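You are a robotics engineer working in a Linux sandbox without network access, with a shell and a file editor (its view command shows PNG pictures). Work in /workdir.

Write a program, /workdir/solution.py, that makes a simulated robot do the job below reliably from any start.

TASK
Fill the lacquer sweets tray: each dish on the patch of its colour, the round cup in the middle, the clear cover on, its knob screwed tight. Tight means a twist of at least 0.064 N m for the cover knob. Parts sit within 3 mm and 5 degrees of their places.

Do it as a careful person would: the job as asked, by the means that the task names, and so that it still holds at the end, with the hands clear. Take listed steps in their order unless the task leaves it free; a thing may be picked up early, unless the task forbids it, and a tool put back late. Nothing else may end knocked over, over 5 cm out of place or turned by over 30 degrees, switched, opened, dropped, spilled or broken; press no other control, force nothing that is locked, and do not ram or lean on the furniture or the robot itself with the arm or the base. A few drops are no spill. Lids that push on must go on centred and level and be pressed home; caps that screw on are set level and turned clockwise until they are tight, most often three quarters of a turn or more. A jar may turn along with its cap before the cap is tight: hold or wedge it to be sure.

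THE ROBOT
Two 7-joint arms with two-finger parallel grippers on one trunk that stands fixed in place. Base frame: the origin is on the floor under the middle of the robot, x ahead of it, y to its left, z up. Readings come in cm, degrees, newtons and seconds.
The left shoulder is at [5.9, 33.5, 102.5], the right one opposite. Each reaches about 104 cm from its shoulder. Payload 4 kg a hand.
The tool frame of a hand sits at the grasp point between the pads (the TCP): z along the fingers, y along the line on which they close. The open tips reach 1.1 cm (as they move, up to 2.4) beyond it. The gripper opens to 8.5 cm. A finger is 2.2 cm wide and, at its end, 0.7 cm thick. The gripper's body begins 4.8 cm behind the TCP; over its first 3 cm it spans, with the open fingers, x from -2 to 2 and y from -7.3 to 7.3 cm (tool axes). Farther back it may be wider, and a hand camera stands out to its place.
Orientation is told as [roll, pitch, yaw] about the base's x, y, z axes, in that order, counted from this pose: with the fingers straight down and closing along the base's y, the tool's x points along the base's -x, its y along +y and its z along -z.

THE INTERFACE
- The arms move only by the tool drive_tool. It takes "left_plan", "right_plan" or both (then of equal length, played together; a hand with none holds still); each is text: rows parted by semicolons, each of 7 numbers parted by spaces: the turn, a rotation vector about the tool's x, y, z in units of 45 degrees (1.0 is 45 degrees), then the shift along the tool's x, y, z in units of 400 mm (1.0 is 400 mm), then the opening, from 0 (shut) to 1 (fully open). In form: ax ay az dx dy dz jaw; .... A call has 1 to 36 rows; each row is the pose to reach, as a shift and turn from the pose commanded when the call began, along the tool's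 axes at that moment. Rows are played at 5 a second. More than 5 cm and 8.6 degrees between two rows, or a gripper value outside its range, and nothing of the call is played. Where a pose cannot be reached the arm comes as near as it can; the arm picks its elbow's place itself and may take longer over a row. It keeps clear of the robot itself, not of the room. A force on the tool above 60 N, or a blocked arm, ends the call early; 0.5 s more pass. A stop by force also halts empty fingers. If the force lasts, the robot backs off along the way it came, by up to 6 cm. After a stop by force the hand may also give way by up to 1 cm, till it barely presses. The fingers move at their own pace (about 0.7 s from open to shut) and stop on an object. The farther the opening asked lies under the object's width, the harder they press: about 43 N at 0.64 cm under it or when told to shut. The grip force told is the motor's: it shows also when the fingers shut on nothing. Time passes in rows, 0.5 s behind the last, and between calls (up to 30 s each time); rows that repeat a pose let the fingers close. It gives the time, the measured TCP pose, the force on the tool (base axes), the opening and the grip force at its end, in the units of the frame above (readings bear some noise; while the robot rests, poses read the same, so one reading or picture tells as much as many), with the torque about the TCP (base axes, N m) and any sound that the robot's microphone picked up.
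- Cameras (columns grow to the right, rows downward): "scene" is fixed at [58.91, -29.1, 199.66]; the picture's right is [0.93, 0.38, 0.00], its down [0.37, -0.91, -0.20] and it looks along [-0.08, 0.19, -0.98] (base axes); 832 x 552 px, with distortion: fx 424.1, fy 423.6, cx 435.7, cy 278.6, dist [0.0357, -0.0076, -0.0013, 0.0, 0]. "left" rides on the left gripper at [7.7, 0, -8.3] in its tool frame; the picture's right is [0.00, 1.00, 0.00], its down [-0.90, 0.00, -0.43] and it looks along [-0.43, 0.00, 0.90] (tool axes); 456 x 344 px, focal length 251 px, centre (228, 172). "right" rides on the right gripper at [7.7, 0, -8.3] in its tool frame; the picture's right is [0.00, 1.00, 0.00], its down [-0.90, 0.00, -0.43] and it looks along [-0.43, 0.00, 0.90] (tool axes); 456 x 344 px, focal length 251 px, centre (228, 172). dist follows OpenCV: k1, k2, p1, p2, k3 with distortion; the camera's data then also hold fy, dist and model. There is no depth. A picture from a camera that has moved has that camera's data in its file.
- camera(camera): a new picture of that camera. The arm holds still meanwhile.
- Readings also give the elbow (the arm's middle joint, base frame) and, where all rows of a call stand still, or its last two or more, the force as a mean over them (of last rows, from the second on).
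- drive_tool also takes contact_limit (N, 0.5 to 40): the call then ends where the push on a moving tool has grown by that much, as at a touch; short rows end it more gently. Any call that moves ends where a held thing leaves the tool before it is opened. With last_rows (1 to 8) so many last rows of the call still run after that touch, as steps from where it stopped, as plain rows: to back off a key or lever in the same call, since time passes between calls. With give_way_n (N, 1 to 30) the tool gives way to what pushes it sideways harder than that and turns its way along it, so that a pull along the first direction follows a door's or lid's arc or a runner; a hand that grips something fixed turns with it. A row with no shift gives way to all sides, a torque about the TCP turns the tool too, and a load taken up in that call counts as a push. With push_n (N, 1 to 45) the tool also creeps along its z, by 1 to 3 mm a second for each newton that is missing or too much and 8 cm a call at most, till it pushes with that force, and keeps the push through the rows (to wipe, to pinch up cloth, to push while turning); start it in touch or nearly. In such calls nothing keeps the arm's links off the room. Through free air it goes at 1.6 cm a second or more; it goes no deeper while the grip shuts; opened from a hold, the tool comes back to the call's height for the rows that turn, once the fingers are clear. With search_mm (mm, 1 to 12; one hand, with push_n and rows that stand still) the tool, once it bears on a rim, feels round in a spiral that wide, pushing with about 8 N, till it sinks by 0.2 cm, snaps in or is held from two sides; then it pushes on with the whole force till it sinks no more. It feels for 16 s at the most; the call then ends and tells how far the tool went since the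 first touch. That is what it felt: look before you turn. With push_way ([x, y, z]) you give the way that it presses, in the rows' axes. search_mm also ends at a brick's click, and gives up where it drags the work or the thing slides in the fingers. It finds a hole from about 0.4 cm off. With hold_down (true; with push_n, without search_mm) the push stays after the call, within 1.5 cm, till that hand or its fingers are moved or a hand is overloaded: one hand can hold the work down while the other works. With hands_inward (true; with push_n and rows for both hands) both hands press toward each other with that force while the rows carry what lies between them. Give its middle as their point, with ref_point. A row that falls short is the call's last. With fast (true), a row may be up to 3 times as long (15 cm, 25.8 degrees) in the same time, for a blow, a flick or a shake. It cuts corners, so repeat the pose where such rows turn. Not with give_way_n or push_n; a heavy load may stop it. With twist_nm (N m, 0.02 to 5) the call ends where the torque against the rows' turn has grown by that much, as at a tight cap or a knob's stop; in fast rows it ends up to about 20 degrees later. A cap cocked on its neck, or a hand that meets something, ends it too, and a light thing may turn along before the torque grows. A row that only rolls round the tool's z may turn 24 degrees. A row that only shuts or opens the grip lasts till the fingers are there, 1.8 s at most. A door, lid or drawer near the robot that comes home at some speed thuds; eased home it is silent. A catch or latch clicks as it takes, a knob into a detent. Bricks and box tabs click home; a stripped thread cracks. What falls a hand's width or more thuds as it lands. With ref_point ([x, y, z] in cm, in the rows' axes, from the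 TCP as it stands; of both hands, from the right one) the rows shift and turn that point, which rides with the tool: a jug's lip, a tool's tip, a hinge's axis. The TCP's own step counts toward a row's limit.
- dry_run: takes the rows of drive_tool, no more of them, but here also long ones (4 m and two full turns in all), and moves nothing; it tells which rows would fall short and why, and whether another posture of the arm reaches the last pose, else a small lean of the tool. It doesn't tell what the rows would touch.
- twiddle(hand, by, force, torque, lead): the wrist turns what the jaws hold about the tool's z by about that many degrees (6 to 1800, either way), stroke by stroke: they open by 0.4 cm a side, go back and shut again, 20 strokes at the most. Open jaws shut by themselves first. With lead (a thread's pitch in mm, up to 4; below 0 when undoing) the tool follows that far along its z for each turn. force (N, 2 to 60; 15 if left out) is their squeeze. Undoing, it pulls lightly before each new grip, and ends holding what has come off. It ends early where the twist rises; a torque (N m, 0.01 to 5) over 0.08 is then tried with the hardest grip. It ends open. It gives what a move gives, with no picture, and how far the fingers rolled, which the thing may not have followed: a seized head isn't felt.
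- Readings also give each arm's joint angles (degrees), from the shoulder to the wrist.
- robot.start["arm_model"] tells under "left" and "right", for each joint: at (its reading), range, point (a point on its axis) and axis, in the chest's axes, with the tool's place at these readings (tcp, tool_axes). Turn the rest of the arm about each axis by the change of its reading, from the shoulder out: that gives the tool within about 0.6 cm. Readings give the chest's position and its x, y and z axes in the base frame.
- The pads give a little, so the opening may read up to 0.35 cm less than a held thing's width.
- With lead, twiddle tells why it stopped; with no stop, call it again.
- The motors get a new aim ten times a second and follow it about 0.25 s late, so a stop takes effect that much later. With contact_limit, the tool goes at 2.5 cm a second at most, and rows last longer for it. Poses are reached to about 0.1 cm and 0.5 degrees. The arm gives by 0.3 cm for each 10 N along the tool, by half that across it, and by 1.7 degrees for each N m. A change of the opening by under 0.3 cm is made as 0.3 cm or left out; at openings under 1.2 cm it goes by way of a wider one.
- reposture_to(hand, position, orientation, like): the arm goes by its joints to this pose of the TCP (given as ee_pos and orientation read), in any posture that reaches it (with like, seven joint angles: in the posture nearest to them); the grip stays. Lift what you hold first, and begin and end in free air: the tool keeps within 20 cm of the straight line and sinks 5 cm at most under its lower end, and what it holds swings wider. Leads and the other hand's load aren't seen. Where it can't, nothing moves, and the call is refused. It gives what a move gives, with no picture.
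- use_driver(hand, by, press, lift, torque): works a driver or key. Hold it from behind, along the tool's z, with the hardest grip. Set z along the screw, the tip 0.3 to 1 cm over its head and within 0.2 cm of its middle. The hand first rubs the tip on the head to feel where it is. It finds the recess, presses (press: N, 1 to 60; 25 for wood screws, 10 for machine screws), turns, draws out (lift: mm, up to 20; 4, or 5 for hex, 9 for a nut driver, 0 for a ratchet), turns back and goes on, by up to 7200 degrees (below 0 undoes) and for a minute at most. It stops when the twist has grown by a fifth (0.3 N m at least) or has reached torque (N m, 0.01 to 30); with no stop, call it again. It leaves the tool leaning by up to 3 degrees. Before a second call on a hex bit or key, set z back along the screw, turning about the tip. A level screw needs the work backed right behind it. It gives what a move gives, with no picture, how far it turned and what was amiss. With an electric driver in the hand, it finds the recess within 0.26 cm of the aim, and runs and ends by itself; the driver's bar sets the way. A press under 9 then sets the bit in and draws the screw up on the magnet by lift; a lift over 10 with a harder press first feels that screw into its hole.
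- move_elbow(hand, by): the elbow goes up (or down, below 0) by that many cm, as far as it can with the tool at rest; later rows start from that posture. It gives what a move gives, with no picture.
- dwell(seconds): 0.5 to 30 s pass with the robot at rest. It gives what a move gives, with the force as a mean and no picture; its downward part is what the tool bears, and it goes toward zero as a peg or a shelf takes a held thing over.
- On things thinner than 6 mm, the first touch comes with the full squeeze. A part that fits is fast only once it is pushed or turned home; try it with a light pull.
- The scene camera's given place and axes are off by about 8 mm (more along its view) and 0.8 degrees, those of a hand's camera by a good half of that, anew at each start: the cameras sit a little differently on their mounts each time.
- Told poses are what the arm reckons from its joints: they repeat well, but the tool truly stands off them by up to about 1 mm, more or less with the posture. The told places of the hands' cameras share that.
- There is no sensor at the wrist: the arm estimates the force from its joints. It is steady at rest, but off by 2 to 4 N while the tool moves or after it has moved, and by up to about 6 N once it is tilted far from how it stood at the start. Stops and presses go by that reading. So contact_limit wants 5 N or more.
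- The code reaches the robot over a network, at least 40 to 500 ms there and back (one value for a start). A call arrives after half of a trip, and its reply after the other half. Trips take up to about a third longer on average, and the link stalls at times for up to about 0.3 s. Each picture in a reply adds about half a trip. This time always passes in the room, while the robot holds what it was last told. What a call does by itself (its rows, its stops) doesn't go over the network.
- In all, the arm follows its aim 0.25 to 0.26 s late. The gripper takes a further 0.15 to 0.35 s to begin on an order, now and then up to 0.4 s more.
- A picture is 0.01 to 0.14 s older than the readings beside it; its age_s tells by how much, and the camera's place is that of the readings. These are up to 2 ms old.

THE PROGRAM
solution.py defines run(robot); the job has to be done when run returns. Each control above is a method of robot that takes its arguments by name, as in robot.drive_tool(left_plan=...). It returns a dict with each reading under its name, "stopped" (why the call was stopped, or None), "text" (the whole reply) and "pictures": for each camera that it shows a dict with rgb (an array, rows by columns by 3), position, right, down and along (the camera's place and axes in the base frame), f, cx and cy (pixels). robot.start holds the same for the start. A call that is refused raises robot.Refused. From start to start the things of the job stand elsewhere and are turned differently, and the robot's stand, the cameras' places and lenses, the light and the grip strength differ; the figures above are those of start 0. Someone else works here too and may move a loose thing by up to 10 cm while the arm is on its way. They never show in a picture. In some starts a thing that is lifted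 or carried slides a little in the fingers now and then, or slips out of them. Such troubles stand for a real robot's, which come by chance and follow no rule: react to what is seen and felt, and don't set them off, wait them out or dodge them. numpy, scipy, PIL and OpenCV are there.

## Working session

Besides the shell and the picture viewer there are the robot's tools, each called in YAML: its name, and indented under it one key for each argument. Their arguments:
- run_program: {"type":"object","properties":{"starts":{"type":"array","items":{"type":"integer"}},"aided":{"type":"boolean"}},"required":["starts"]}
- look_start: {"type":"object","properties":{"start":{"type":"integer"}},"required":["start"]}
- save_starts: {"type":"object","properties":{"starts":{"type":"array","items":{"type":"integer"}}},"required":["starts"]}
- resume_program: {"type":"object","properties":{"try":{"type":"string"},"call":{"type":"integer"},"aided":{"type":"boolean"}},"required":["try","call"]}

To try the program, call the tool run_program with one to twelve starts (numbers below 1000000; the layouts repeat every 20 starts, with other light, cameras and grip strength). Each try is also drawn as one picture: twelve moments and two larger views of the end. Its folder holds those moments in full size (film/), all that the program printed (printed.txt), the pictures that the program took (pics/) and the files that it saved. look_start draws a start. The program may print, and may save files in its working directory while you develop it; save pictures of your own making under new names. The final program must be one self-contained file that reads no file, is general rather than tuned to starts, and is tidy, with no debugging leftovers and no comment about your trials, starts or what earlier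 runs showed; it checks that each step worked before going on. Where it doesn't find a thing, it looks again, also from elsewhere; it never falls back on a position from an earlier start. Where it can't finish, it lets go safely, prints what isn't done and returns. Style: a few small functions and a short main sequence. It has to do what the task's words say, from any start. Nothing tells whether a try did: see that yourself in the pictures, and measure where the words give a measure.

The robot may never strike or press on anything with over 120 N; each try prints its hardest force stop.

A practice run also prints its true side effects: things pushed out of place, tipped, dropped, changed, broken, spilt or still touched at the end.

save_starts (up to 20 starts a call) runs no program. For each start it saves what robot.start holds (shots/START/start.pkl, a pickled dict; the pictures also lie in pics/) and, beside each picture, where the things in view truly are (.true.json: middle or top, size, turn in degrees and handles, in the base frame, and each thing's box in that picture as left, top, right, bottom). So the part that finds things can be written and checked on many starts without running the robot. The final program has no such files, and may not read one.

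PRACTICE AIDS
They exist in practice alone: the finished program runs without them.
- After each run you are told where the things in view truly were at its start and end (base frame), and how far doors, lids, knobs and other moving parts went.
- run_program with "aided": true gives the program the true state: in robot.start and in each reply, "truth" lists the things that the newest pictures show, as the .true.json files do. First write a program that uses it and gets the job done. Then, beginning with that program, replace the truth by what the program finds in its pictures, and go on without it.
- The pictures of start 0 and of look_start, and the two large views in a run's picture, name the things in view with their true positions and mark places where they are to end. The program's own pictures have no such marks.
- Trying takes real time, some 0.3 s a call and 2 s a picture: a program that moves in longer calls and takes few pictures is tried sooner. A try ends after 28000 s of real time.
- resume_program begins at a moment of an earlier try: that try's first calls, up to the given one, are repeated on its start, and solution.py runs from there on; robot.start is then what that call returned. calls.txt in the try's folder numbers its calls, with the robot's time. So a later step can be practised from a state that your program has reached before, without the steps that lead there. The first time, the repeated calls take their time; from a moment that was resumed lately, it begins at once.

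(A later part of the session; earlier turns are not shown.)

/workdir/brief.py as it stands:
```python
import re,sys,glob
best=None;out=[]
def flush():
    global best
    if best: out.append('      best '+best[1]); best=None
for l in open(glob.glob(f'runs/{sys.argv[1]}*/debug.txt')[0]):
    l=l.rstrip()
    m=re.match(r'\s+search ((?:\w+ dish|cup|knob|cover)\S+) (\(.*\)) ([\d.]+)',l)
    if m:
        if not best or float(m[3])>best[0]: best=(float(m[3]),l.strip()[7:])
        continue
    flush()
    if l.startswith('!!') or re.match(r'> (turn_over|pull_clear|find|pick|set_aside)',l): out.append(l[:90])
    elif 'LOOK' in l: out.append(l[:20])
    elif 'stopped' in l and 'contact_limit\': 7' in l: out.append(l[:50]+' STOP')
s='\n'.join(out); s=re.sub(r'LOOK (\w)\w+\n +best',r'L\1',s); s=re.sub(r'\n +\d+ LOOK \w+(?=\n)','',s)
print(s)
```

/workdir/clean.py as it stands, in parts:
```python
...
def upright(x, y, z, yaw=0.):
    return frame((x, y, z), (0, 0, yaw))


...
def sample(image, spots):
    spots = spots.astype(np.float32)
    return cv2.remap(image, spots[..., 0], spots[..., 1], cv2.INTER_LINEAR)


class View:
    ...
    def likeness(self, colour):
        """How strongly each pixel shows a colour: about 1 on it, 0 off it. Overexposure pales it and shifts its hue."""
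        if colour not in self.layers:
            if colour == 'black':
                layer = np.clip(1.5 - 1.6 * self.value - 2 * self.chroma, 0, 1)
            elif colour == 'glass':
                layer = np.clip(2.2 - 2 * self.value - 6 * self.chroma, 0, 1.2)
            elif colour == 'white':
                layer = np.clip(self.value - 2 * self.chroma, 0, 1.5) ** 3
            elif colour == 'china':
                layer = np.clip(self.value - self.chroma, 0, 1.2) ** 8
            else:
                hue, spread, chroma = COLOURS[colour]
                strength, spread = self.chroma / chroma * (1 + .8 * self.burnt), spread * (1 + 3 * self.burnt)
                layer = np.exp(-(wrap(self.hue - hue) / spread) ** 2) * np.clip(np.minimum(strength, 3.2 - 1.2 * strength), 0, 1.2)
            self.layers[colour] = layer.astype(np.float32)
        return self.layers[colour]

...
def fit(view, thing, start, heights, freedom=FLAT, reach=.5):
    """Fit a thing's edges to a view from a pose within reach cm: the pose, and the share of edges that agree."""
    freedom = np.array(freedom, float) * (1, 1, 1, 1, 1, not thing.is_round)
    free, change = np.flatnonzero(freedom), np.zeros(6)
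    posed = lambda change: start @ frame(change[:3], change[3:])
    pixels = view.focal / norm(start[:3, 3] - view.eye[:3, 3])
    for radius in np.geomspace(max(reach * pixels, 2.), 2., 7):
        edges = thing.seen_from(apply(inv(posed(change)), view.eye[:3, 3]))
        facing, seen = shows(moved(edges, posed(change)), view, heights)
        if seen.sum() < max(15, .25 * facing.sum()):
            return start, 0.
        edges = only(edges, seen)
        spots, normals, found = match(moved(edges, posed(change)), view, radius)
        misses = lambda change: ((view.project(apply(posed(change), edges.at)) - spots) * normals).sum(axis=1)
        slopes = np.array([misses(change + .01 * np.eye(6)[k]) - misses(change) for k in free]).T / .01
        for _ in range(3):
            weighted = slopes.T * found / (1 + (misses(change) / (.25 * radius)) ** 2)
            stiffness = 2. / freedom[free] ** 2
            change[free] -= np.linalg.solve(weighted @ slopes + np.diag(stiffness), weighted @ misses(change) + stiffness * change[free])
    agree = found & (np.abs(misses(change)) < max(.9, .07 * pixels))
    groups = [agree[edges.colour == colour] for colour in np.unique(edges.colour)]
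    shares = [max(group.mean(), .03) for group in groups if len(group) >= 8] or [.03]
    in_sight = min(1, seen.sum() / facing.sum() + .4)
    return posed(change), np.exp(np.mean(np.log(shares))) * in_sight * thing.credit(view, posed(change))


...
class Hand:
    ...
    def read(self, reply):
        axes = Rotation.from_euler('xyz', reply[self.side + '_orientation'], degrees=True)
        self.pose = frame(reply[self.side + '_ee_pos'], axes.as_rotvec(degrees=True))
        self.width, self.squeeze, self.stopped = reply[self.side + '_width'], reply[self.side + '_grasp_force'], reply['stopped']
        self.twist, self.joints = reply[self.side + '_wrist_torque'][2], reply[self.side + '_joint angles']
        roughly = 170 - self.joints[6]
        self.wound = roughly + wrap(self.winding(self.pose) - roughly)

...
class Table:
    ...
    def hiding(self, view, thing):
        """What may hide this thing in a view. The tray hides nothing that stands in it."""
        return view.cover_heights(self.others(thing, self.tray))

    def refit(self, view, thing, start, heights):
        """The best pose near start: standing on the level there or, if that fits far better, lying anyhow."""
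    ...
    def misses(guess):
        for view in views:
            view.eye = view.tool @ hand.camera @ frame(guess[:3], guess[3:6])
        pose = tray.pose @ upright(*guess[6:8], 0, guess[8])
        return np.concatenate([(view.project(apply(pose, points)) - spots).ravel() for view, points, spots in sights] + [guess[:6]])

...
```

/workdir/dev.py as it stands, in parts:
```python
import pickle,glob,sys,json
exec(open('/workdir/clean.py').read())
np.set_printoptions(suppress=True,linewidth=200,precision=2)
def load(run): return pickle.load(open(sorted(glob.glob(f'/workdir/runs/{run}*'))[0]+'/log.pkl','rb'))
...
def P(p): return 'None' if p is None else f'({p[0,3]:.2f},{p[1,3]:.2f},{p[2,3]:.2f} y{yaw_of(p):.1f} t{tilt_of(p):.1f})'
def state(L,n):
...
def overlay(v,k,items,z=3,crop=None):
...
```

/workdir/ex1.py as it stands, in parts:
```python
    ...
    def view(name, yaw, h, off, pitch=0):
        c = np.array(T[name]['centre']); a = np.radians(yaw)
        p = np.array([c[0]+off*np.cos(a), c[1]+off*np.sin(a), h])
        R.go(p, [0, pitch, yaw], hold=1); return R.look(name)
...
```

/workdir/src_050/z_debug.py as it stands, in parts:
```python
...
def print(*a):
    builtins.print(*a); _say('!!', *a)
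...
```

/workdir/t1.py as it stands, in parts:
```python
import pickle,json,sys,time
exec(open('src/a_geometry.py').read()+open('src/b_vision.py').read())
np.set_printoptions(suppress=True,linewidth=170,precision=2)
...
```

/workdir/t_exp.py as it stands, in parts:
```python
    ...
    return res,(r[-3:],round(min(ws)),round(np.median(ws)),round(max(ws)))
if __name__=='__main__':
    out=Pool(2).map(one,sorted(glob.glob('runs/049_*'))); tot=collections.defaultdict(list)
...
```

View /workdir/runs/055_start276/pics/000_scene.png

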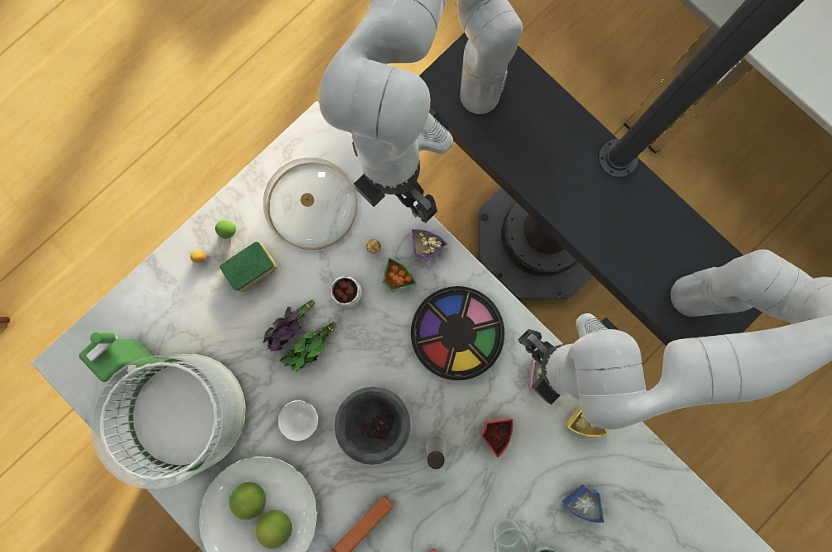

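View /workdir/v/s.png

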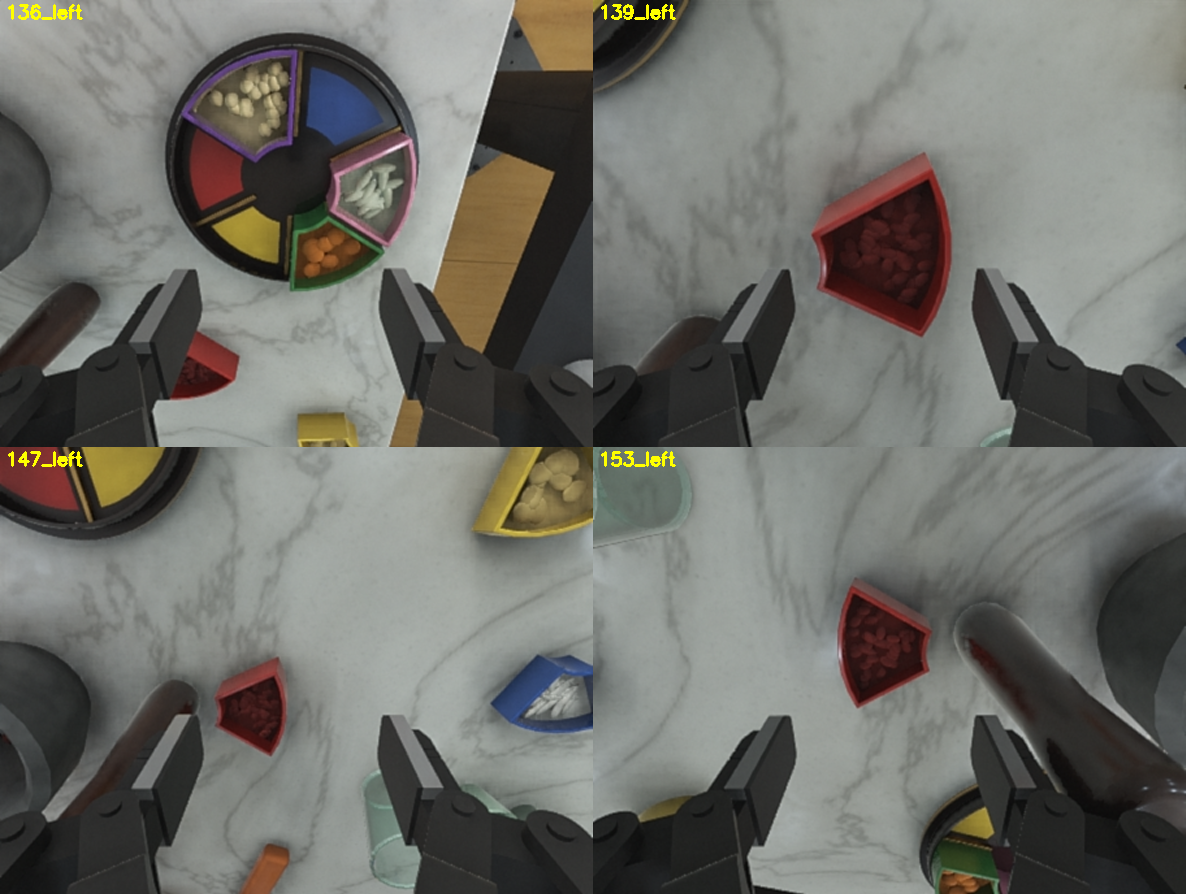

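```bash
cd /workdir && grep -H "'contact_limit': 10} stopped" runs/0[3-5]*/debug.txt | cut -c1-200; echo; grep -H "passed its limit" runs/0[3-5]*/debug.txt | cut -c1-160; echo; grep -H "stopped" runs/0[3-5]*/debug.txt | grep -v "contact_limit\|twist_nm" | cut -c1-260 | head -30
```

```text
runs/055_start276/debug.txt:  122 t275.9 l n7 (65.54,21.34,95.47 y-161.9 t0.7) w210 j [20, 45, 21, 57, -15, 80, -20] jaw 6.64 0.5 F[-1.9, 1.0, -0.4] Tz -0.06 {'contact_limit': 10} stopped in row 5 (le

runs/055_start276/debug.txt:  124 t280.2 l n4 (66.83,20.93,95.37 y-162.1 t9.0) w210 j [17, 42, 18, 65, -18, 69, -16] jaw 6.64 0.1 F[-2.5, 0.1, 3.3] Tz -0.08  st

runs/031_start40/debug.txt:  40 t511.6 r n4 (53.99,-20.02,89.28 y155.4 t0.2) w220 j7 -15.1 jaw 2.0 0.1 F[1.9, 1.8, -0.6] Tz -0.15  stopped in row 4 (right hand): the held thing left the tool; the commanded pose is now the measured one 
runs/038_start44/debug.txt:  343 t668.9 r n2 (57.84,-35.02,95.05 y-17.9 t0.4) w16 j [-18, 35, -27, 79, 16, 69, 152] jaw 2.03 0.1 F[0.5, -1.9, -0.8] Tz -0.09  stopped in row 2 (right hand): the held thing left the tool; the commanded pose is now the measured on
runs/038_start44/debug.txt:  359 t696.7 r n2 (58.02,-34.28,95.09 y-18.0 t0.4) w17 j [-17, 36, -27, 78, 17, 70, 150] jaw 2.03 0.1 F[0.1, -1.6, -0.7] Tz 0.15  stopped in row 2 (right hand): the held thing left the tool; the commanded pose is now the measured one
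runs/038_start49/debug.txt:  193 t384.9 r n20 (46.41,-47.68,94.18 y-109.0 t0.1) w90 j [-9, 23, 16, 99, -7, 59, 98] jaw 2.05 0.0 F[-0.4, 0.7, 0.1] Tz 0.09  stopped in row 20 (right hand): the held thing left the tool; the commanded pose is now the measured one 
runs/038_start52/debug.txt:  132 t305.7 l n2 (43.30,32.47,90.62 y-179.4 t0.1) w182 j [27, 21, 35, 113, -15, 50, 15] jaw 4.72 0.1 F[2.4, 1.7, 1.2] Tz 0.04  stopped in row 2 (left hand): the held thing left the tool; the commanded pose is now the measured one 
runs/038_start53/debug.txt:  165 t342.0 r n3 (57.80,-25.83,89.20 y-60.1 t0.1) w69 j [15, 37, 12, 84, -8, 60, 119] jaw 4.93 0.1 F[-0.1, 0.8, 0.2] Tz -0.26  stopped in row 1 (right hand): the held thing left the tool; the commanded pose is now the measured one 
runs/038_start53/debug.txt:  175 t357.5 r n3 (57.71,-25.89,89.17 y-60.1 t0.1) w68 j [14, 37, 11, 84, -8, 59, 118] jaw 4.93 0.1 F[0.4, 0.0, -0.7] Tz -0.25  stopped in row 1 (right hand): the held thing left the tool; the commanded pose is now the measured one 
runs/038_start53/debug.txt:  186 t375.2 r n15 (58.14,-9.90,92.12 y-45.8 t0.1) w70 j [27, 41, 6, 70, -4, 70, 113] jaw 4.9 0.0 F[0.5, 0.5, -0.3] Tz -0.02  stopped in row 8 (right hand): the held thing left the tool; the commanded pose is now the measured one 
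runs/039_start19/debug.txt:  63 t143.7 l n3 (57.92,-4.37,87.55 y-98.6 t0.0) w297 j [58, 64, 64, 54, -54, 87, -92] jaw 4.71 0.2 F[2.2, -1.6, -1.7] Tz -0.03  stopped in row 1 (left hand): the held thing left the tool; the commanded pose is now the measured one 
runs/039_start19/debug.txt:  155 t317.9 l n2 (59.31,54.03,90.61 y161.1 t0.2) w139 j [-8, 44, 27, 71, -20, 70, 54] jaw 4.71 0.1 F[-1.0, -0.9, -1.0] Tz 0.02  stopped in row 2 (left hand): the held thing left the tool; the commanded pose is now the measured one 
runs/039_start49/debug.txt:  128 t249.6 l n2 (35.68,30.52,90.46 y-57.3 t0.1) w308 j [67, 33, 90, 127, -39, 60, -78] jaw 4.81 0.0 F[-0.3, 2.6, -2.4] Tz -0.07  stopped in row 2 (left hand): the held thing left the tool; the commanded pose is now the measured one
runs/043_start58/debug.txt:  45 t113.1 r n3 (55.18,-15.92,89.65 y176.3 t0.1) w203 j [22, 36, 5, 84, -3, 60, -20] jaw 4.72 0.0 F[-2.2, 1.8, -1.3] Tz -0.04  stopped in row 1 (right hand): the held thing left the tool; the commanded pose is now the measured one 
runs/043_start58/debug.txt:  55 t131.6 r n2 (55.39,-16.00,89.61 y176.4 t0.2) w203 j [21, 36, 4, 84, -3, 60, -20] jaw 4.72 0.1 F[0.4, -0.4, -1.5] Tz -0.02  stopped in row 2 (right hand): the held thing left the tool; the commanded pose is now the measured one 
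runs/043_start58/debug.txt:  151 t326.8 l n3 (51.44,38.47,91.05 y-61.5 t0.1) w292 j [31, 39, 62, 98, -38, 67, -77] jaw 4.72 0.1 F[0.0, -0.3, -0.6] Tz 0.02  stopped in row 1 (left hand): the held thing left the tool; the commanded pose is now the measured one 
runs/043_start58/debug.txt:  161 t345.2 l n2 (53.51,39.29,90.61 y-62.2 t0.2) w291 j [28, 42, 61, 93, -38, 68, -76] jaw 4.72 0.1 F[-1.2, -0.3, -0.5] Tz 0.08  stopped in row 2 (left hand): the held thing left the tool; the commanded pose is now the measured one 
runs/043_start59/debug.txt:  187 t403.2 r n12 (47.84,-20.44,90.83 y-7.3 t0.3) w25 j [12, 26, -6, 100, 3, 54, 154] jaw 2.08 0.1 F[1.6, -0.6, 2.1] Tz 0.06  stopped in row 4 (right hand): the held thing left the tool; the commanded pose is now the measured one 
runs/043_start66/debug.txt:  105 t239.0 l n7 (52.38,30.33,94.43 y167.6 t0.1) w171 j [21, 28, 26, 92, -13, 63, 22] jaw 4.72 0.1 F[-0.9, -0.9, -0.3] Tz -0.02  stopped in row 5 (left hand): the held thing left the tool; the commanded pose is now the measured one 
runs/043_start66/debug.txt:  221 t484.1 l n2 (52.84,-14.05,92.15 y-15.1 t0.5) w30 j [41, 57, -14, 39, 12, 85, 146] jaw 4.69 0.1 F[1.6, -0.5, 1.1] Tz 0.07  stopped in row 2 (left hand): the held thing left the tool; the commanded pose is now the measured one 
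runs/043_start66/debug.txt:  222 t485.2 l n3 (52.82,-14.04,93.36 y-15.1 t0.3) w30 j [41, 57, -14, 37, 12, 87, 146] jaw 4.87 0.1 F[1.5, 0.8, -1.1] Tz 0.08  stopped in row 1 (left hand): the held thing left the tool; the commanded pose is now the measured one 
runs/043_start73/debug.txt:  124 t243.9 l n20 (65.57,34.01,90.58 y12.8 t0.1) w12 j [0, 45, 2, 64, -2, 70, 169] jaw 4.74 0.0 F[0.3, -1.2, -1.2] Tz -0.16  stopped in row 6 (left hand): the held thing left the tool; the commanded pose is now the measured one 
runs/043_start73/debug.txt:  157 t307.9 l n2 (52.99,45.40,90.58 y121.5 t0.0) w107 j [2, 33, 27, 92, -16, 60, 88] jaw 4.81 0.0 F[-0.2, -0.9, -0.1] Tz -0.12  stopped in row 2 (left hand): the held thing left the tool; the commanded pose is now the measured one 
runs/044_start105/debug.txt:  45 t106.3 r n3 (69.59,-18.62,87.46 y86.0 t0.3) w287 j [22, 57, 27, 50, -23, 78, -96] jaw 4.72 0.0 F[-0.4, -1.8, -0.4] Tz -0.06  stopped in row 1 (right hand): the held thing left the tool; the commanded pose is now the measured on
runs/044_start107/debug.txt:  150 t289.3 l n20 (61.53,17.01,90.56 y7.6 t0.1) w24 j [17, 43, 3, 69, -2, 68, 158] jaw 4.81 0.0 F[0.2, 2.5, -0.5] Tz -0.01  stopped in row 11 (left hand): the held thing left the tool; the commanded pose is now the measured one 
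runs/045_start106/debug.txt:  66 t250.2 l n15 (65.58,7.96,90.36 y-152.3 t0.2) w231 j [29, 54, 17, 48, -14, 80, -44] jaw 4.6 0.1 F[0.8, -0.4, 0.3] Tz -0.02  stopped in row 15 (left hand): the held thing left the tool; the commanded pose is now the measured one 
runs/047_start106/debug.txt:  161 t484.4 r n13 (51.15,-16.24,87.27 y111.4 t27.5) w270 j [20, 41, 26, 92, -45, 71, -43] jaw 7.18 0.1 F[-1.0, -0.1, 0.2] Tz 0.13  stopped in row 13 (right hand): the held thing left the tool; the commanded pose is now the measured
runs/047_start106/debug.txt:  332 t801.8 l n3 (52.31,61.69,87.48 y141.8 t28.0) w111 j [-10, 52, 19, 66, 10, 78, 59] jaw 7.26 0.1 F[-0.2, -1.3, 1.1] Tz -0.17  stopped in row 1 (left hand): the held thing left the tool; the commanded pose is now the measured one
runs/047_start106/debug.txt:  342 t820.9 l n3 (47.19,65.00,87.49 y82.1 t0.0) w45 j [-42, 38, -8, 85, 6, 57, 132] jaw 4.71 0.1 F[-0.7, -1.1, 0.9] Tz 0.0  stopped in row 1 (left hand): the held thing left the tool; the commanded pose is now the measured one 
runs/048_start106/debug.txt:  26 t179.6 l n2 (63.53,45.39,90.08 y70.4 t0.1) w59 j [-21, 46, -17, 66, 13, 70, 114] jaw 4.79 0.1 F[1.8, -0.8, -0.9] Tz -0.13  stopped in row 2 (left hand): the held thing left the tool; the commanded pose is now the measured one 
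runs/048_start106/debug.txt:  139 t384.4 l n2 (58.09,30.02,89.58 y-179.9 t0.0) w184 j [4, 36, 1, 84, -1, 60, -2] jaw 4.79 0.0 F[1.1, -0.4, -0.5] Tz -0.09  stopped in row 2 (left hand): the held thing left the tool; the commanded pose is now the measured one 
runs/049_start122/debug.txt:  44 t107.9 r n13 (53.75,-8.50,90.38 y-145.3 t0.1) w173 j [24, 38, -6, 79, 4, 63, 4] jaw 4.72 0.0 F[0.3, 0.9, 0.2] Tz -0.11  stopped in row 13 (right hand): the held thing left the tool; the commanded pose is now the measured one 
```

```bash
cd /workdir && python brief.py 055_start231 | grep -n "" | sed -n 1,200p | grep -B14 -A8 "did not get round" | cut -c1-150; python brief.py 055_start219 | grep -B22 -A8 "did not get round" | cut -c1-150
```

```text
41:> find  cup
42:  204 Lr cup0 (62.74,-25.01,82.00 y4.0 t0.0) 0.95
43:  206 Lr cup0 (62.73,-24.98,82.00 y4.0 t0.0) 0.54
44:> find  cup
45:  208 Lr cup0 (62.73,-24.99,82.00 y4.0 t0.0) 1.00
46:  210 Lr cup0 (62.70,-24.97,82.00 y0.0 t0.0) 0.47
47:> find  cup
48:  212 Lr cup0 (62.71,-25.00,82.00 y4.0 t0.0) 1.00
49:  214 Lr cup0 (62.70,-24.97,82.00 y0.0 t0.0) 0.39
50:> find  cup
51:  216 Lr cup0 (62.73,-24.99,82.00 y4.0 t0.0) 0.98
52:  218 Lr cup0 (62.72,-24.99,82.00 y0.0 t0.0) 0.55
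53:> find  cup
54:  220 Lr cup0 (62.75,-25.02,82.00 y4.0 t0.0) 1.00
55:!! Trouble: the fingers did not get round the cup
56:> find  cup
57:  222 Lr cup0 (62.75,-25.02,82.00 y4.0 t0.0) 0.98
58:> pick  right cup
59:  224 Lr cup0 (62.74,-25.00,82.00 y0.0 t0.0) 0.48
60:> find  cup
61:  226 Lr cup0 (62.74,-25.00,82.00 y4.0 t0.0) 0.93
62:  228 Lr cup0 (62.71,-25.01,82.00 y4.0 t0.0) 0.52
63:> find  cup
  1 LOOK left
  37 Lr red dish0 (62.63,30.86,82.00 y99.4 t0.0) 1.00
      best purple dish0 (47.90,-5.72,82.00 y177.1 t0.0) 1.00
> pick  left purple dish
  41 Ll purple dish0 (47.88,-5.68,82.00 y177.6 t0.0) 1.00
> pick  left green dish
  60 Ll green dish0 (58.00,-4.25,82.00 y-8.7 t0.0) 1.00
> pick  left pink dish
  80 Ll pink dish0 (48.69,30.04,82.00 y95.8 t0.0) 1.00
> pick  left red dish
  100 Ll red dish0 (62.61,30.83,82.00 y99.1 t0.0) 1.00
> pick  left yellow dish
  121 Ll yellow dish0 (49.24,40.15,82.00 y152.4 t0.0) 1.00
> pick  left blue dish
  140 Ll blue dish0 (59.27,54.15,82.00 y-108.8 t0.0) 1.00
> pick  left cup
!! Trouble: the fingers did not get round the cup
> find  cup
  160 Ll cup0 (72.83,54.88,82.00 y0.0 t0.0) 0.25
  162 Ll cup0 (72.88,54.86,82.00 y0.0 t0.0) 0.23
  165 Ll cup0 (85.67,43.38,82.00 y0.0 t0.0) 0.25
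  168 Ll cup0 (82.03,59.69,82.00 y0.0 t0.0) 0.23
  171 Ll cup0 (82.97,37.11,82.00 y0.0 t0.0) 0.36
  173 Ll cup0 (79.03,47.22,82.00 y0.0 t0.0) 0.04
  175 Ll cup0 (70.03,40.25,82.00 y0.0 t0.0) 0.06
```

```bash
cd /workdir && python brief.py 055_start231 | sed -n 30,85p | cut -c1-150; sed -n "$(grep -n 'bring  cup' runs/055_start219/debug.txt | head -1 | cut -d: -f1),+75p" runs/055_start219/debug.txt | cut -c1-110 | grep -v " j \["; grep "search cup" runs/055_start219/debug.txt | head -6; python - <<'E'
import json
for t in json.load(open('/workdir/shots/219/pics/000_scene.true.json'))['things']: print(t['name'],t['centre'],t['size'])
E
```

```text
> pick  right cup
  180 Lr cup0 (63.15,-30.43,82.00 y0.0 t0.0) 0.49
> find  cup
  182 Lr cup0 (63.13,-30.46,82.00 y0.0 t0.0) 1.00
  184 Lr cup0 (63.03,-30.42,81.90 y0.0 t6.1) 0.57
> set_aside  right
> pick  right cup
  198 Lr cup0 (62.72,-25.00,82.00 y0.0 t0.0) 0.46
> find  cup
  200 Lr cup0 (62.73,-24.98,82.00 y4.0 t0.0) 0.98
  202 Lr cup0 (62.70,-24.97,82.00 y0.0 t0.0) 0.39
> find  cup
  204 Lr cup0 (62.74,-25.01,82.00 y4.0 t0.0) 0.95
  206 Lr cup0 (62.73,-24.98,82.00 y4.0 t0.0) 0.54
> find  cup
  208 Lr cup0 (62.73,-24.99,82.00 y4.0 t0.0) 1.00
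  210 Lr cup0 (62.70,-24.97,82.00 y0.0 t0.0) 0.47
> find  cup
  212 Lr cup0 (62.71,-25.00,82.00 y4.0 t0.0) 1.00
  214 Lr cup0 (62.70,-24.97,82.00 y0.0 t0.0) 0.39
> find  cup
  216 Lr cup0 (62.73,-24.99,82.00 y4.0 t0.0) 0.98
  218 Lr cup0 (62.72,-24.99,82.00 y0.0 t0.0) 0.55
> find  cup
  220 Lr cup0 (62.75,-25.02,82.00 y4.0 t0.0) 1.00
!! Trouble: the fingers did not get round the cup
> find  cup
  222 Lr cup0 (62.75,-25.02,82.00 y4.0 t0.0) 0.98
> pick  right cup
  224 Lr cup0 (62.74,-25.00,82.00 y0.0 t0.0) 0.48
> find  cup
  226 Lr cup0 (62.74,-25.00,82.00 y4.0 t0.0) 0.93
  228 Lr cup0 (62.71,-25.01,82.00 y4.0 t0.0) 0.52
> find  cup
  230 Lr cup0 (62.72,-24.98,82.00 y4.0 t0.0) 0.96
  232 Lr cup0 (62.72,-24.98,82.00 y0.0 t0.0) 0.39
> find  cup
  234 Lr cup0 (62.75,-25.02,82.00 y4.0 t0.0) 0.98
  236 Lr cup0 (62.74,-25.00,82.00 y4.0 t0.0) 0.54
> find  cup
  238 Lr cup0 (62.74,-25.00,82.00 y4.0 t0.0) 0.95
  240 Lr cup0 (62.71,-24.99,82.00 y4.0 t0.0) 0.62
> pick  right knob
  260 Lr knob0 (55.04,-29.70,82.00 y0.0 t0.0) 0.97
  267 Lr cover0 (54.85,-49.02,82.00 y0.0 t0.0) 0.93
  278 Lr cover0 (54.93,-49.02,82.00 y0.0 t0.0) 0.78
> pick  right cover
  305 Lr cover0 (54.95,-49.07,82.00 y-179.5 t0.0) 0.86
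  327 Lr cover0 (57.44,-1.51,82.80 y-4.1 t0.0) 0.71
!! Done: the tray is filled and covered, and the knob bore a twist of 0.31 N m.
> bring  cup
> pick  left cup
!! Trouble: the fingers did not get round the cup
> make_safe 
> find  cup
  160 LOOK left
     search cup0 (72.83,54.88,82.00 y0.0 t0.0) 0.25
  162 LOOK left
     search cup0 (72.88,54.86,82.00 y0.0 t0.0) 0.23
  165 LOOK left
     search cup0 (85.67,43.38,82.00 y0.0 t0.0) 0.25
  168 LOOK left
     search cup0 (82.03,59.69,82.00 y0.0 t0.0) 0.23
  171 LOOK left
     search cup0 (82.97,37.11,82.00 y0.0 t0.0) 0.36
  173 LOOK left
     search cup0 (79.03,47.22,82.00 y0.0 t0.0) 0.04
  175 LOOK left
     search cup0 (70.03,40.25,82.00 y0.0 t0.0) 0.06
  177 LOOK left
     search cup0 (45.65,76.59,82.00 y0.0 t0.0) 0.07
  180 LOOK left
     search cup0 (78.25,57.67,82.00 y0.0 t0.0) 0.38
  182 LOOK left
     search cup0 (58.64,-13.89,82.00 y0.0 t0.0) 0.65
  185 LOOK right
     search cup0 (58.40,-14.28,82.11 y0.0 t4.8) 0.66
  187 LOOK right
     search cup0 (58.78,-14.06,82.00 y0.0 t0.0) 0.40
  189 LOOK right
     search cup0 (59.02,-14.45,82.01 y0.0 t5.4) 0.65
  191 LOOK right
     search cup0 (57.41,-28.38,82.00 y0.0 t0.0) 0.07
  194 LOOK right
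     search cup0 (62.78,-27.13,82.00 y0.0 t0.0) 0.08
  196 LOOK right
     search cup0 (61.14,-25.49,82.00 y0.0 t0.0) 0.20
> bring  cup
> pick  right cup
  198 LOOK right
     search cup0 (58.83,-14.11,81.85 y0.0 t0.5) 0.68
> set_on  right tray 
  205 LOOK right
     hold (-0.06,-0.05,-5.19 y-0.1 t0.6) -> (-0.11,-0.06,-5.13 y-0.1 t0.6) [ 0.01 -0.   -0.  ]
     search tray0 (52.45,13.42,82.00 y2.5 t0.0) 0.72
> lower right 
     search cup0 (42.57,6.10,82.00 y0.0 t0.0) 0.05
     search cup0 (51.38,17.67,82.80 y0.0 t0.0) 0.12
     search cup0 (77.92,59.10,82.00 y0.0 t0.0) 0.41
     search cup0 (58.65,-14.09,82.00 y0.0 t0.0) 0.12
     search cup0 (58.67,-14.51,82.00 y0.0 t0.0) 0.14
     search cup0 (68.42,-28.41,82.00 y0.0 t0.0) 0.24
lacquer sweets tray [52.5, 13.5, 83.0] [19.4, 19.4, 2.0]
red sweets dish [62.6, 30.8, 83.5] [8.1, 5.8, 3.0]
yellow sweets dish [49.3, 40.1, 83.5] [8.1, 5.8, 3.0]
green sweets dish [58.0, -4.3, 83.5] [8.1, 5.8, 3.0]
pink sweets dish [48.7, 30.0, 83.5] [8.1, 5.8, 3.0]
blue sweets dish [59.2, 54.2, 83.5] [8.1, 5.8, 3.0]
purple sweets dish [47.9, -5.7, 83.5] [8.1, 5.8, 3.0]
round sweets cup [58.8, -14.1, 84.2] [5.8, 5.8, 4.4]
clear tray cover [55.3, -31.6, 85.0] [18.9, 18.9, 6.0]
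cover knob [44.5, -15.2, 83.5] [3.0, 3.0, 3.1]
pestle [73.0, 25.0, 90.0] [4.2, 4.2, 16.0]
juice glass [75.0, 47.0, 86.0] [6.6, 6.3, 8.0]
mint bunch [77.2, -7.0, 83.6] [5.0, 13.5, 3.2]
perilla bunch [77.2, -13.5, 83.6] [5.0, 13.5, 3.2]Traceback (most recent call last):
  File "<stdin>", line 2, in <module>
KeyError: 'size'
```

```bash
cd /workdir && cat > t_231.py <<'E'
from dev import *
L=load('055_start231'); ims=[]
for n in (206,210,214,218):
    t,v,k=state(L,n); c=t.cup; H=t.hiding(v,c)
    p,s=t.refit(v,c,c.pose,H); print(n,P(p),s,P(k['hand']))
    ims.append(overlay(v,k,[(c,p,H)],3,(120,80,340,260)))
cv2.imwrite('v/s.png',np.vstack([np.hstack(ims[:2]),np.hstack(ims[2:])]))
E
rm -f v/s.png; python t_231.py
```

```text
206 (62.73,-24.98,82.00 y4.0 t0.0) 0.5353033790313108 (62.76,-24.97,89.83 y-10.8 t0.1)
210 (62.70,-24.98,82.00 y4.0 t0.0) 0.45009577524850386 (62.73,-25.01,89.80 y-10.8 t0.2)
214 (62.70,-24.97,82.00 y4.0 t0.0) 0.3707113440195691 (62.69,-25.00,89.80 y-10.8 t0.2)
218 (62.72,-24.99,82.00 y4.0 t0.0) 0.3752393871932282 (62.80,-25.01,89.82 y-10.8 t0.1)
```

View /workdir/v/s.png

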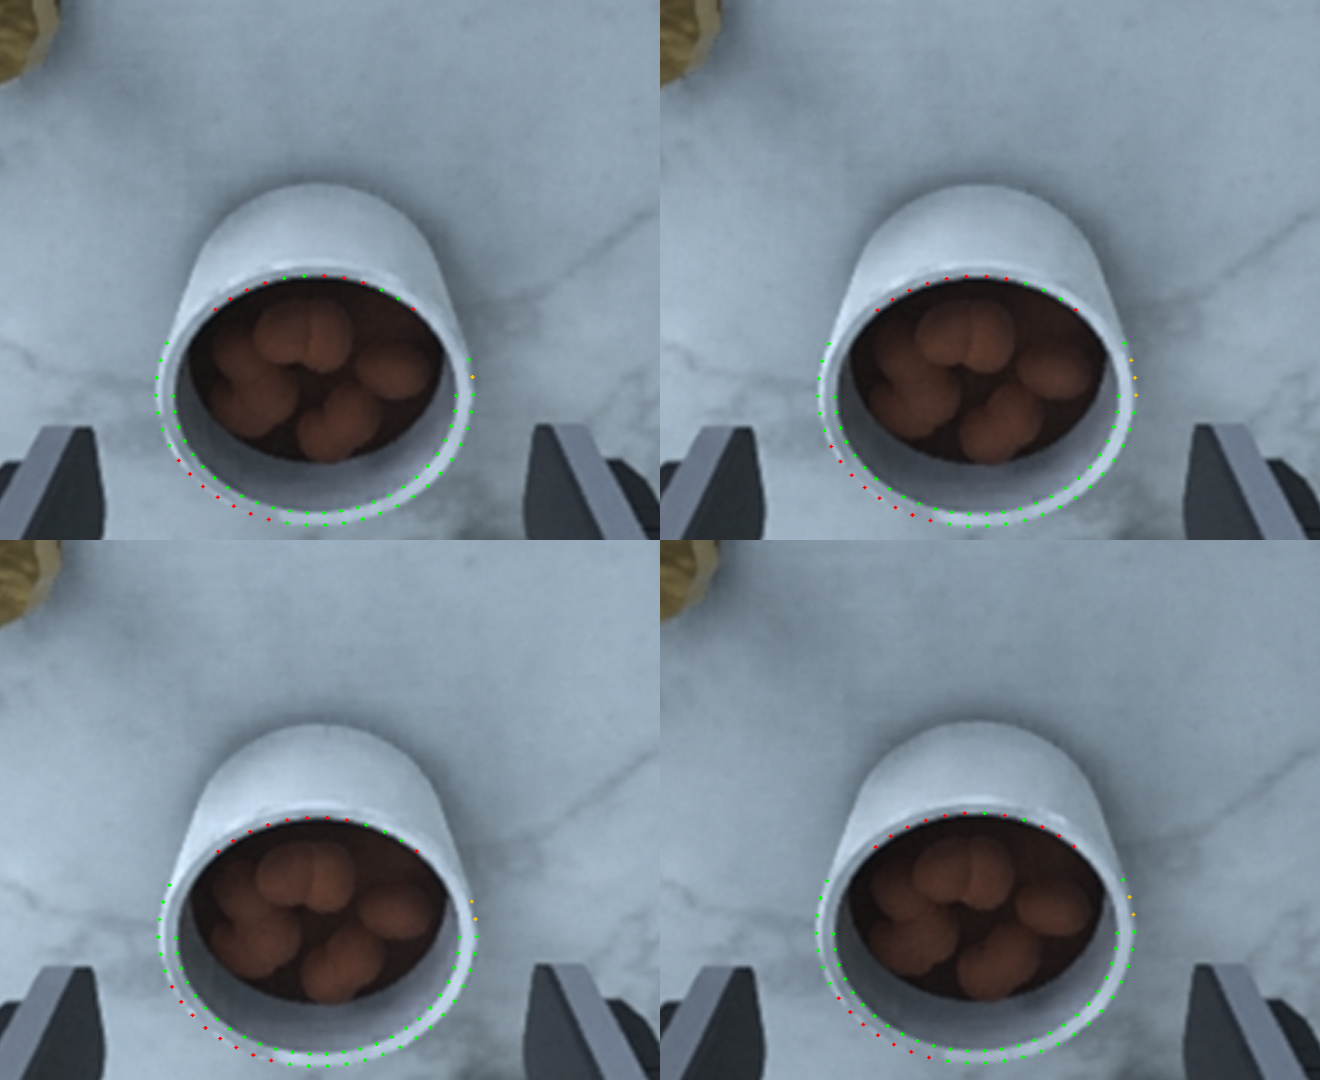

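```bash
cd /workdir && cat > t_219.py <<'E'
from dev import *
L=load('055_start219'); ims=[]
for n,name in ((240,'cover'),(242,'cover'),(247,'cover'),(189,'cup')):
    t,v,k=state(L,n); c=getattr(t,name); 
    if name=='cup': c.pose=upright(58.8,-14.1,82)
    H=t.hiding(v,c)
    p,s=t.refit(v,c,c.pose,H); print(n,P(p),s,P(k['hand']))
    ims.append(overlay(v,k,[(c,p,H)],2)[:, :])
cv2.imwrite('v/s.png',np.vstack([np.hstack(ims[:2]),np.hstack(ims[2:])]))
E
rm -f v/s.png; python t_219.py
```

```text
240 (55.27,-31.61,82.00 y0.0 t0.0) 0.20058844544552104 (55.18,-31.58,94.08 y-22.9 t0.2)
242 (55.25,-31.66,82.00 y0.0 t0.0) 0.14601628236940264 (55.13,-31.59,99.02 y-23.0 t0.2)
247 (55.27,-31.66,82.00 y0.0 t0.0) 0.29710948284392397 (55.21,-31.59,100.02 y-142.9 t0.0)
189 (58.88,-14.18,82.00 y0.0 t0.0) 0.11303883305208778 (58.00,-25.06,106.00 y-170.8 t0.2)
```

View /workdir/v/s.png

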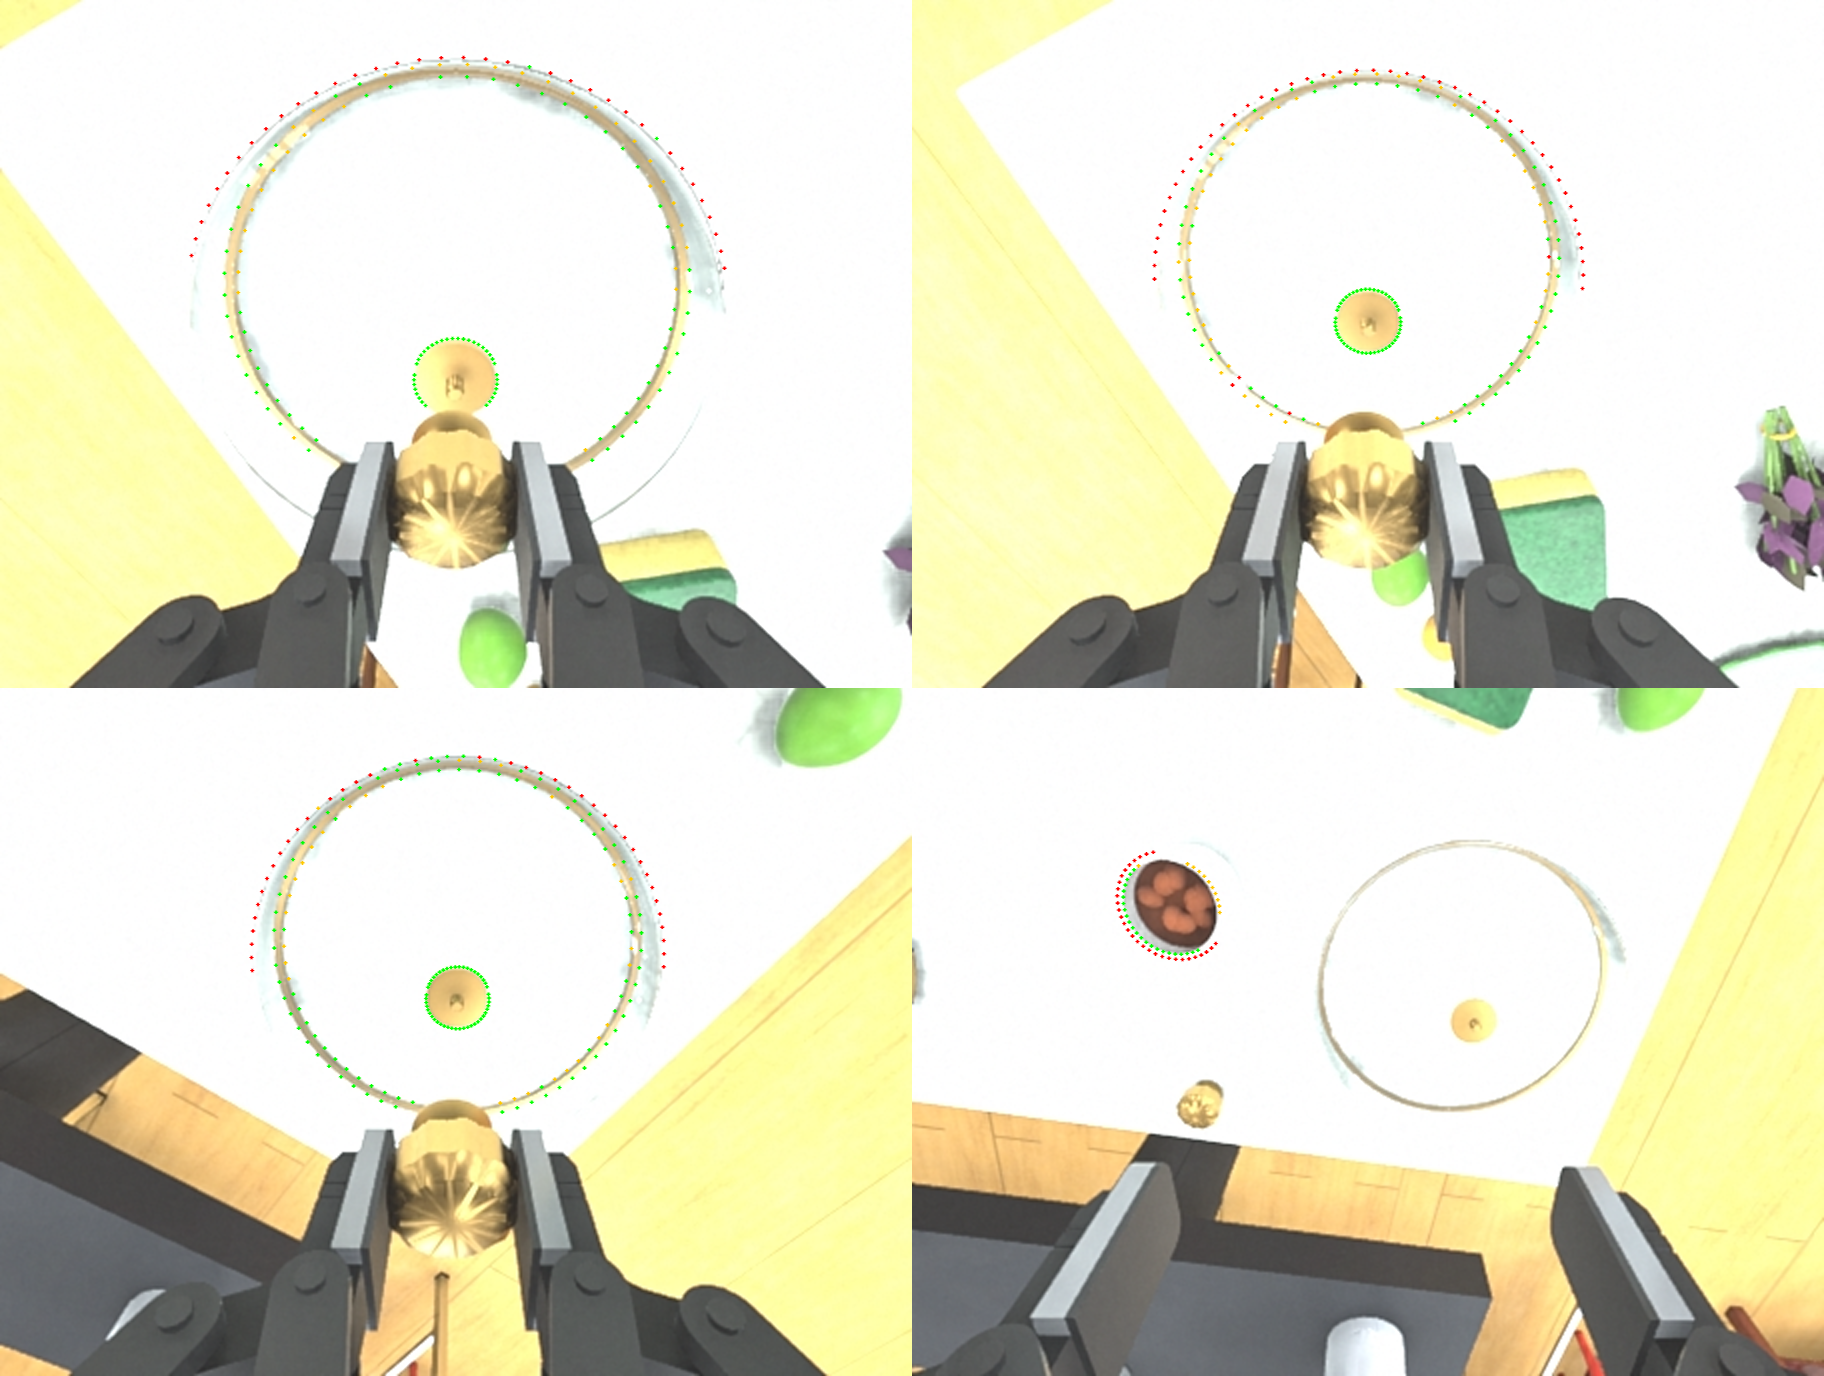

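```bash
cd /workdir && nproc && cp clean.py clean_old.py && python - <<'E'
import re
p='src/b_vision.py'; s=open(p).read()
s=s.replace("""    agree = found & (np.abs(misses(change)) < max(.9, .07 * pixels))
    groups = [agree[edges.colour == colour] for colour in np.unique(edges.colour)]
""","""    agree = found & (np.abs(misses(change)) < max(.9, .07 * pixels))
    washed_out = np.isin(edges.colour, ('glass', 'white')) & (sample(view.burnt, (spots + 3 * normals)[None])[0] > .5)
    groups = [agree[(edges.colour == colour) & ~washed_out] for colour in np.unique(edges.colour)]
""")
s=s.replace("""            self.layers[colour] = layer.astype(np.float32)
""","""            if colour == 'date':        # the cup's rim shades what lies under it
                layer = np.maximum(layer, .5 * self.likeness('black'))
            self.layers[colour] = layer.astype(np.float32)
""")
open(p,'w').write(s)
E
./build.sh; cat > t_cup.py <<'E'
import pickle,glob,sys,os,numpy as np
os.environ['OMP_NUM_THREADS']='1'
from multiprocessing import Pool
def mod(f):
    g={'__name__':'m'}; exec(open('dev.py').read().replace('/workdir/clean.py',f),g); g['cv2'].setNumThreads(1); return g
O,N=mod('/workdir/clean_old.py'),mod('/workdir/clean.py')
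def job(run):
    L=O['load'](run); rows=[]
    final=[k for k in L['looks'] if k['poses'].get('cup') is not None]
    for i,k in enumerate(L['looks']):
        for name in ('cup','cover'):
            p=k['poses'].get(name)
            if p is None or k['load']==name: continue
            if np.hypot(*(p[:2,3]-k['hand'][:2,3]))>6: continue
            r=[]
            for M in (O,N):
                t,v,_=M['state'](L,k['n']); th=getattr(t,name); q,s=t.refit(v,th,p,t.hiding(v,th)); r+=[s,M['apart'](p,q),M['tilt_of'](q)]
            rows.append((run,k['n'],name,*r))
    # false candidates in survey views
    true=[k for k in L['looks'] if k['load']=='cup'][0]
    i0=L['looks'].index(true); tp=L['looks'][i0-1]['poses']['cup']; first=final[0]['poses']['cup']
    fal=[]
    for k in L['looks'][:16]:
        r=[]
        for M in (O,N):
            t,v,_=M['state'](L,k['n']); H=t.hiding(v,t.cup); c=[t.refit(v,t.cup,g,H) for g in M['guesses'](v,t.cup,82.)]
            r+=[max([s for q,s in c if M['apart'](q,tp)>11],default=0),max([s for q,s in c if M['apart'](q,tp)<11],default=0)]
        fal.append(r)
    return rows,(run,np.max(fal,axis=0))
runs=[os.path.basename(r) for r in sorted(glob.glob('runs/055*')+glob.glob('runs/049*')+glob.glob('runs/044*'))]
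with Pool() as p: R=p.map(job,runs)
rows=[r for x in R for r in x[0]]
for name in ('cup','cover'):
    a=np.array([r[3:] for r in rows if r[2]==name]); print(name,len(a),'old pct',np.percentile(a[:,0],[1,5,25,50]).round(2),'new',np.percentile(a[:,3],[1,5,25,50]).round(2),'below .55',(a[:,0]<.55).sum(),(a[:,3]<.55).sum())
for r in rows:
    if r[6]<.6 or r[6]<r[3]-.08: print(r[:3],np.round(r[3:],2))
print('false old, true old, false new, true new')
for x in R: print(x[1][0],x[1][1].round(2))
E
time python t_cup.py
```

```text
2
1177 clean.py
cup 403 old pct [0.17 0.36 0.81 0.93] new [0.62 0.73 0.89 0.93] below .55 41 2
cover 339 old pct [0.13 0.15 0.71 0.81] new [0.23 0.55 0.73 0.81] below .55 54 18
('044_start102', 247, 'cover') [0.49 0.05 0.   0.49 0.05 0.  ]
('044_start102', 249, 'cover') [0.48 0.06 0.   0.48 0.06 0.  ]
('044_start102', 252, 'cover') [0.54 0.04 0.   0.54 0.04 0.  ]
('044_start102', 254, 'cover') [0.28 0.02 0.   0.28 0.02 0.  ]
('044_start102', 256, 'cover') [0.23 0.02 0.   0.23 0.02 0.  ]
('044_start102', 258, 'cover') [0.22 0.02 0.   0.22 0.02 0.  ]
('044_start102', 261, 'cover') [0.39 0.04 0.   0.39 0.04 0.  ]
('044_start102', 264, 'cover') [0.5  0.06 0.   0.5  0.06 0.  ]
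('044_start102', 266, 'cover') [0.57 0.01 0.   0.57 0.01 0.  ]
('044_start102', 303, 'cover') [0.39 0.24 0.   0.39 0.24 0.  ]
('044_start102', 305, 'cover') [0.3 0.2 0.  0.3 0.2 0. ]
('044_start102', 308, 'cover') [0.43 0.21 0.   0.43 0.21 0.  ]
('044_start102', 310, 'cover') [0.55 0.17 0.   0.55 0.17 0.  ]
('044_start115', 300, 'cover') [0.57 0.05 0.   0.57 0.05 0.  ]
('044_start118', 295, 'cover') [0.59 0.45 0.   0.59 0.45 0.  ]
('049_start121', 206, 'cover') [0.03 0.92 0.   0.03 0.92 0.  ]
('055_start207', 195, 'cover') [0.03 0.38 0.   0.03 0.38 0.  ]
('055_start219', 214, 'cup') [0.57 0.03 0.   0.54 0.03 0.  ]
('055_start219', 216, 'cup') [0.56 0.02 0.   0.55 0.02 0.  ]
('055_start219', 223, 'cup') [0.47 0.08 0.   0.57 0.08 0.  ]
('055_start219', 228, 'cup') [0.61 0.06 0.   0.58 0.06 0.  ]
('055_start219', 422, 'cover') [0.13 0.11 0.   0.53 0.11 0.  ]
('055_start219', 452, 'cover') [0.13 0.09 0.   0.57 0.09 0.  ]
('055_start219', 491, 'cover') [0.13 0.12 0.   0.54 0.12 0.  ]
('055_start219', 540, 'cover') [0.13 0.11 0.   0.54 0.11 0.  ]
('055_start251', 285, 'cover') [0.58 0.12 0.   0.58 0.12 0.  ]
('055_start276', 315, 'cover') [0.15 0.18 0.   0.15 0.18 0.  ]
('055_start297', 299, 'cover') [0.59 0.1  0.   0.59 0.1  0.  ]
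false old, true old, false new, true new
044_start102 [0.3  0.98 0.3  0.98]
044_start103 [0.38 0.95 0.34 0.98]
044_start105 [0.35 0.94 0.35 0.94]
044_start106 [0.36 0.83 0.35 0.83]
044_start107 [0.4 1.  0.4 1. ]
044_start109 [0.31 0.95 0.28 0.95]
044_start110 [0.38 0.93 0.38 0.93]
044_start112 [0.44 0.95 0.36 0.95]
044_start114 [0.35 0.99 0.37 0.99]
044_start115 [0.26 0.97 0.34 0.97]
044_start118 [0.39 0.91 0.33 0.91]
044_start120 [0.32 0.84 0.41 0.84]
049_start121 [0.39 0.86 0.36 0.86]
049_start122 [0.42 0.85 0.42 0.85]
049_start123 [0.33 1.   0.34 1.  ]
049_start124 [0.42 0.84 0.42 0.84]
049_start125 [0.41 1.   0.41 1.  ]
049_start126 [0.37 0.89 0.4  0.92]
049_start127 [0.37 1.   0.39 1.  ]
049_start128 [0.32 0.87 0.47 0.87]
049_start129 [0.38 0.97 0.43 0.97]
049_start130 [0.49 0.94 0.54 0.94]
049_start131 [0.38 0.88 0.38 0.88]
049_start132 [0.35 1.   0.35 1.  ]
055_start207 [0.36 0.96 0.36 0.96]
055_start213 [0.49 0.96 0.49 0.96]
055_start215 [0.41 0.95 0.42 0.95]
055_start217 [0.41 0.98 0.42 0.98]
055_start219 [0.41 0.6  0.41 0.72]
055_start222 [0.39 0.78 0.36 0.8 ]
055_start231 [0.4  0.86 0.45 0.91]
055_start235 [0.37 0.95 0.37 0.95]
055_start251 [0.43 0.95 0.28 0.95]
055_start276 [0.34 0.94 0.3  0.94]
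055_start284 [0.35 0.82 0.6  0.84]
055_start297 [0.43 0.92 0.43 0.92]
real	0m54.966s
user	1m39.816s
sys	0m0.746s
```

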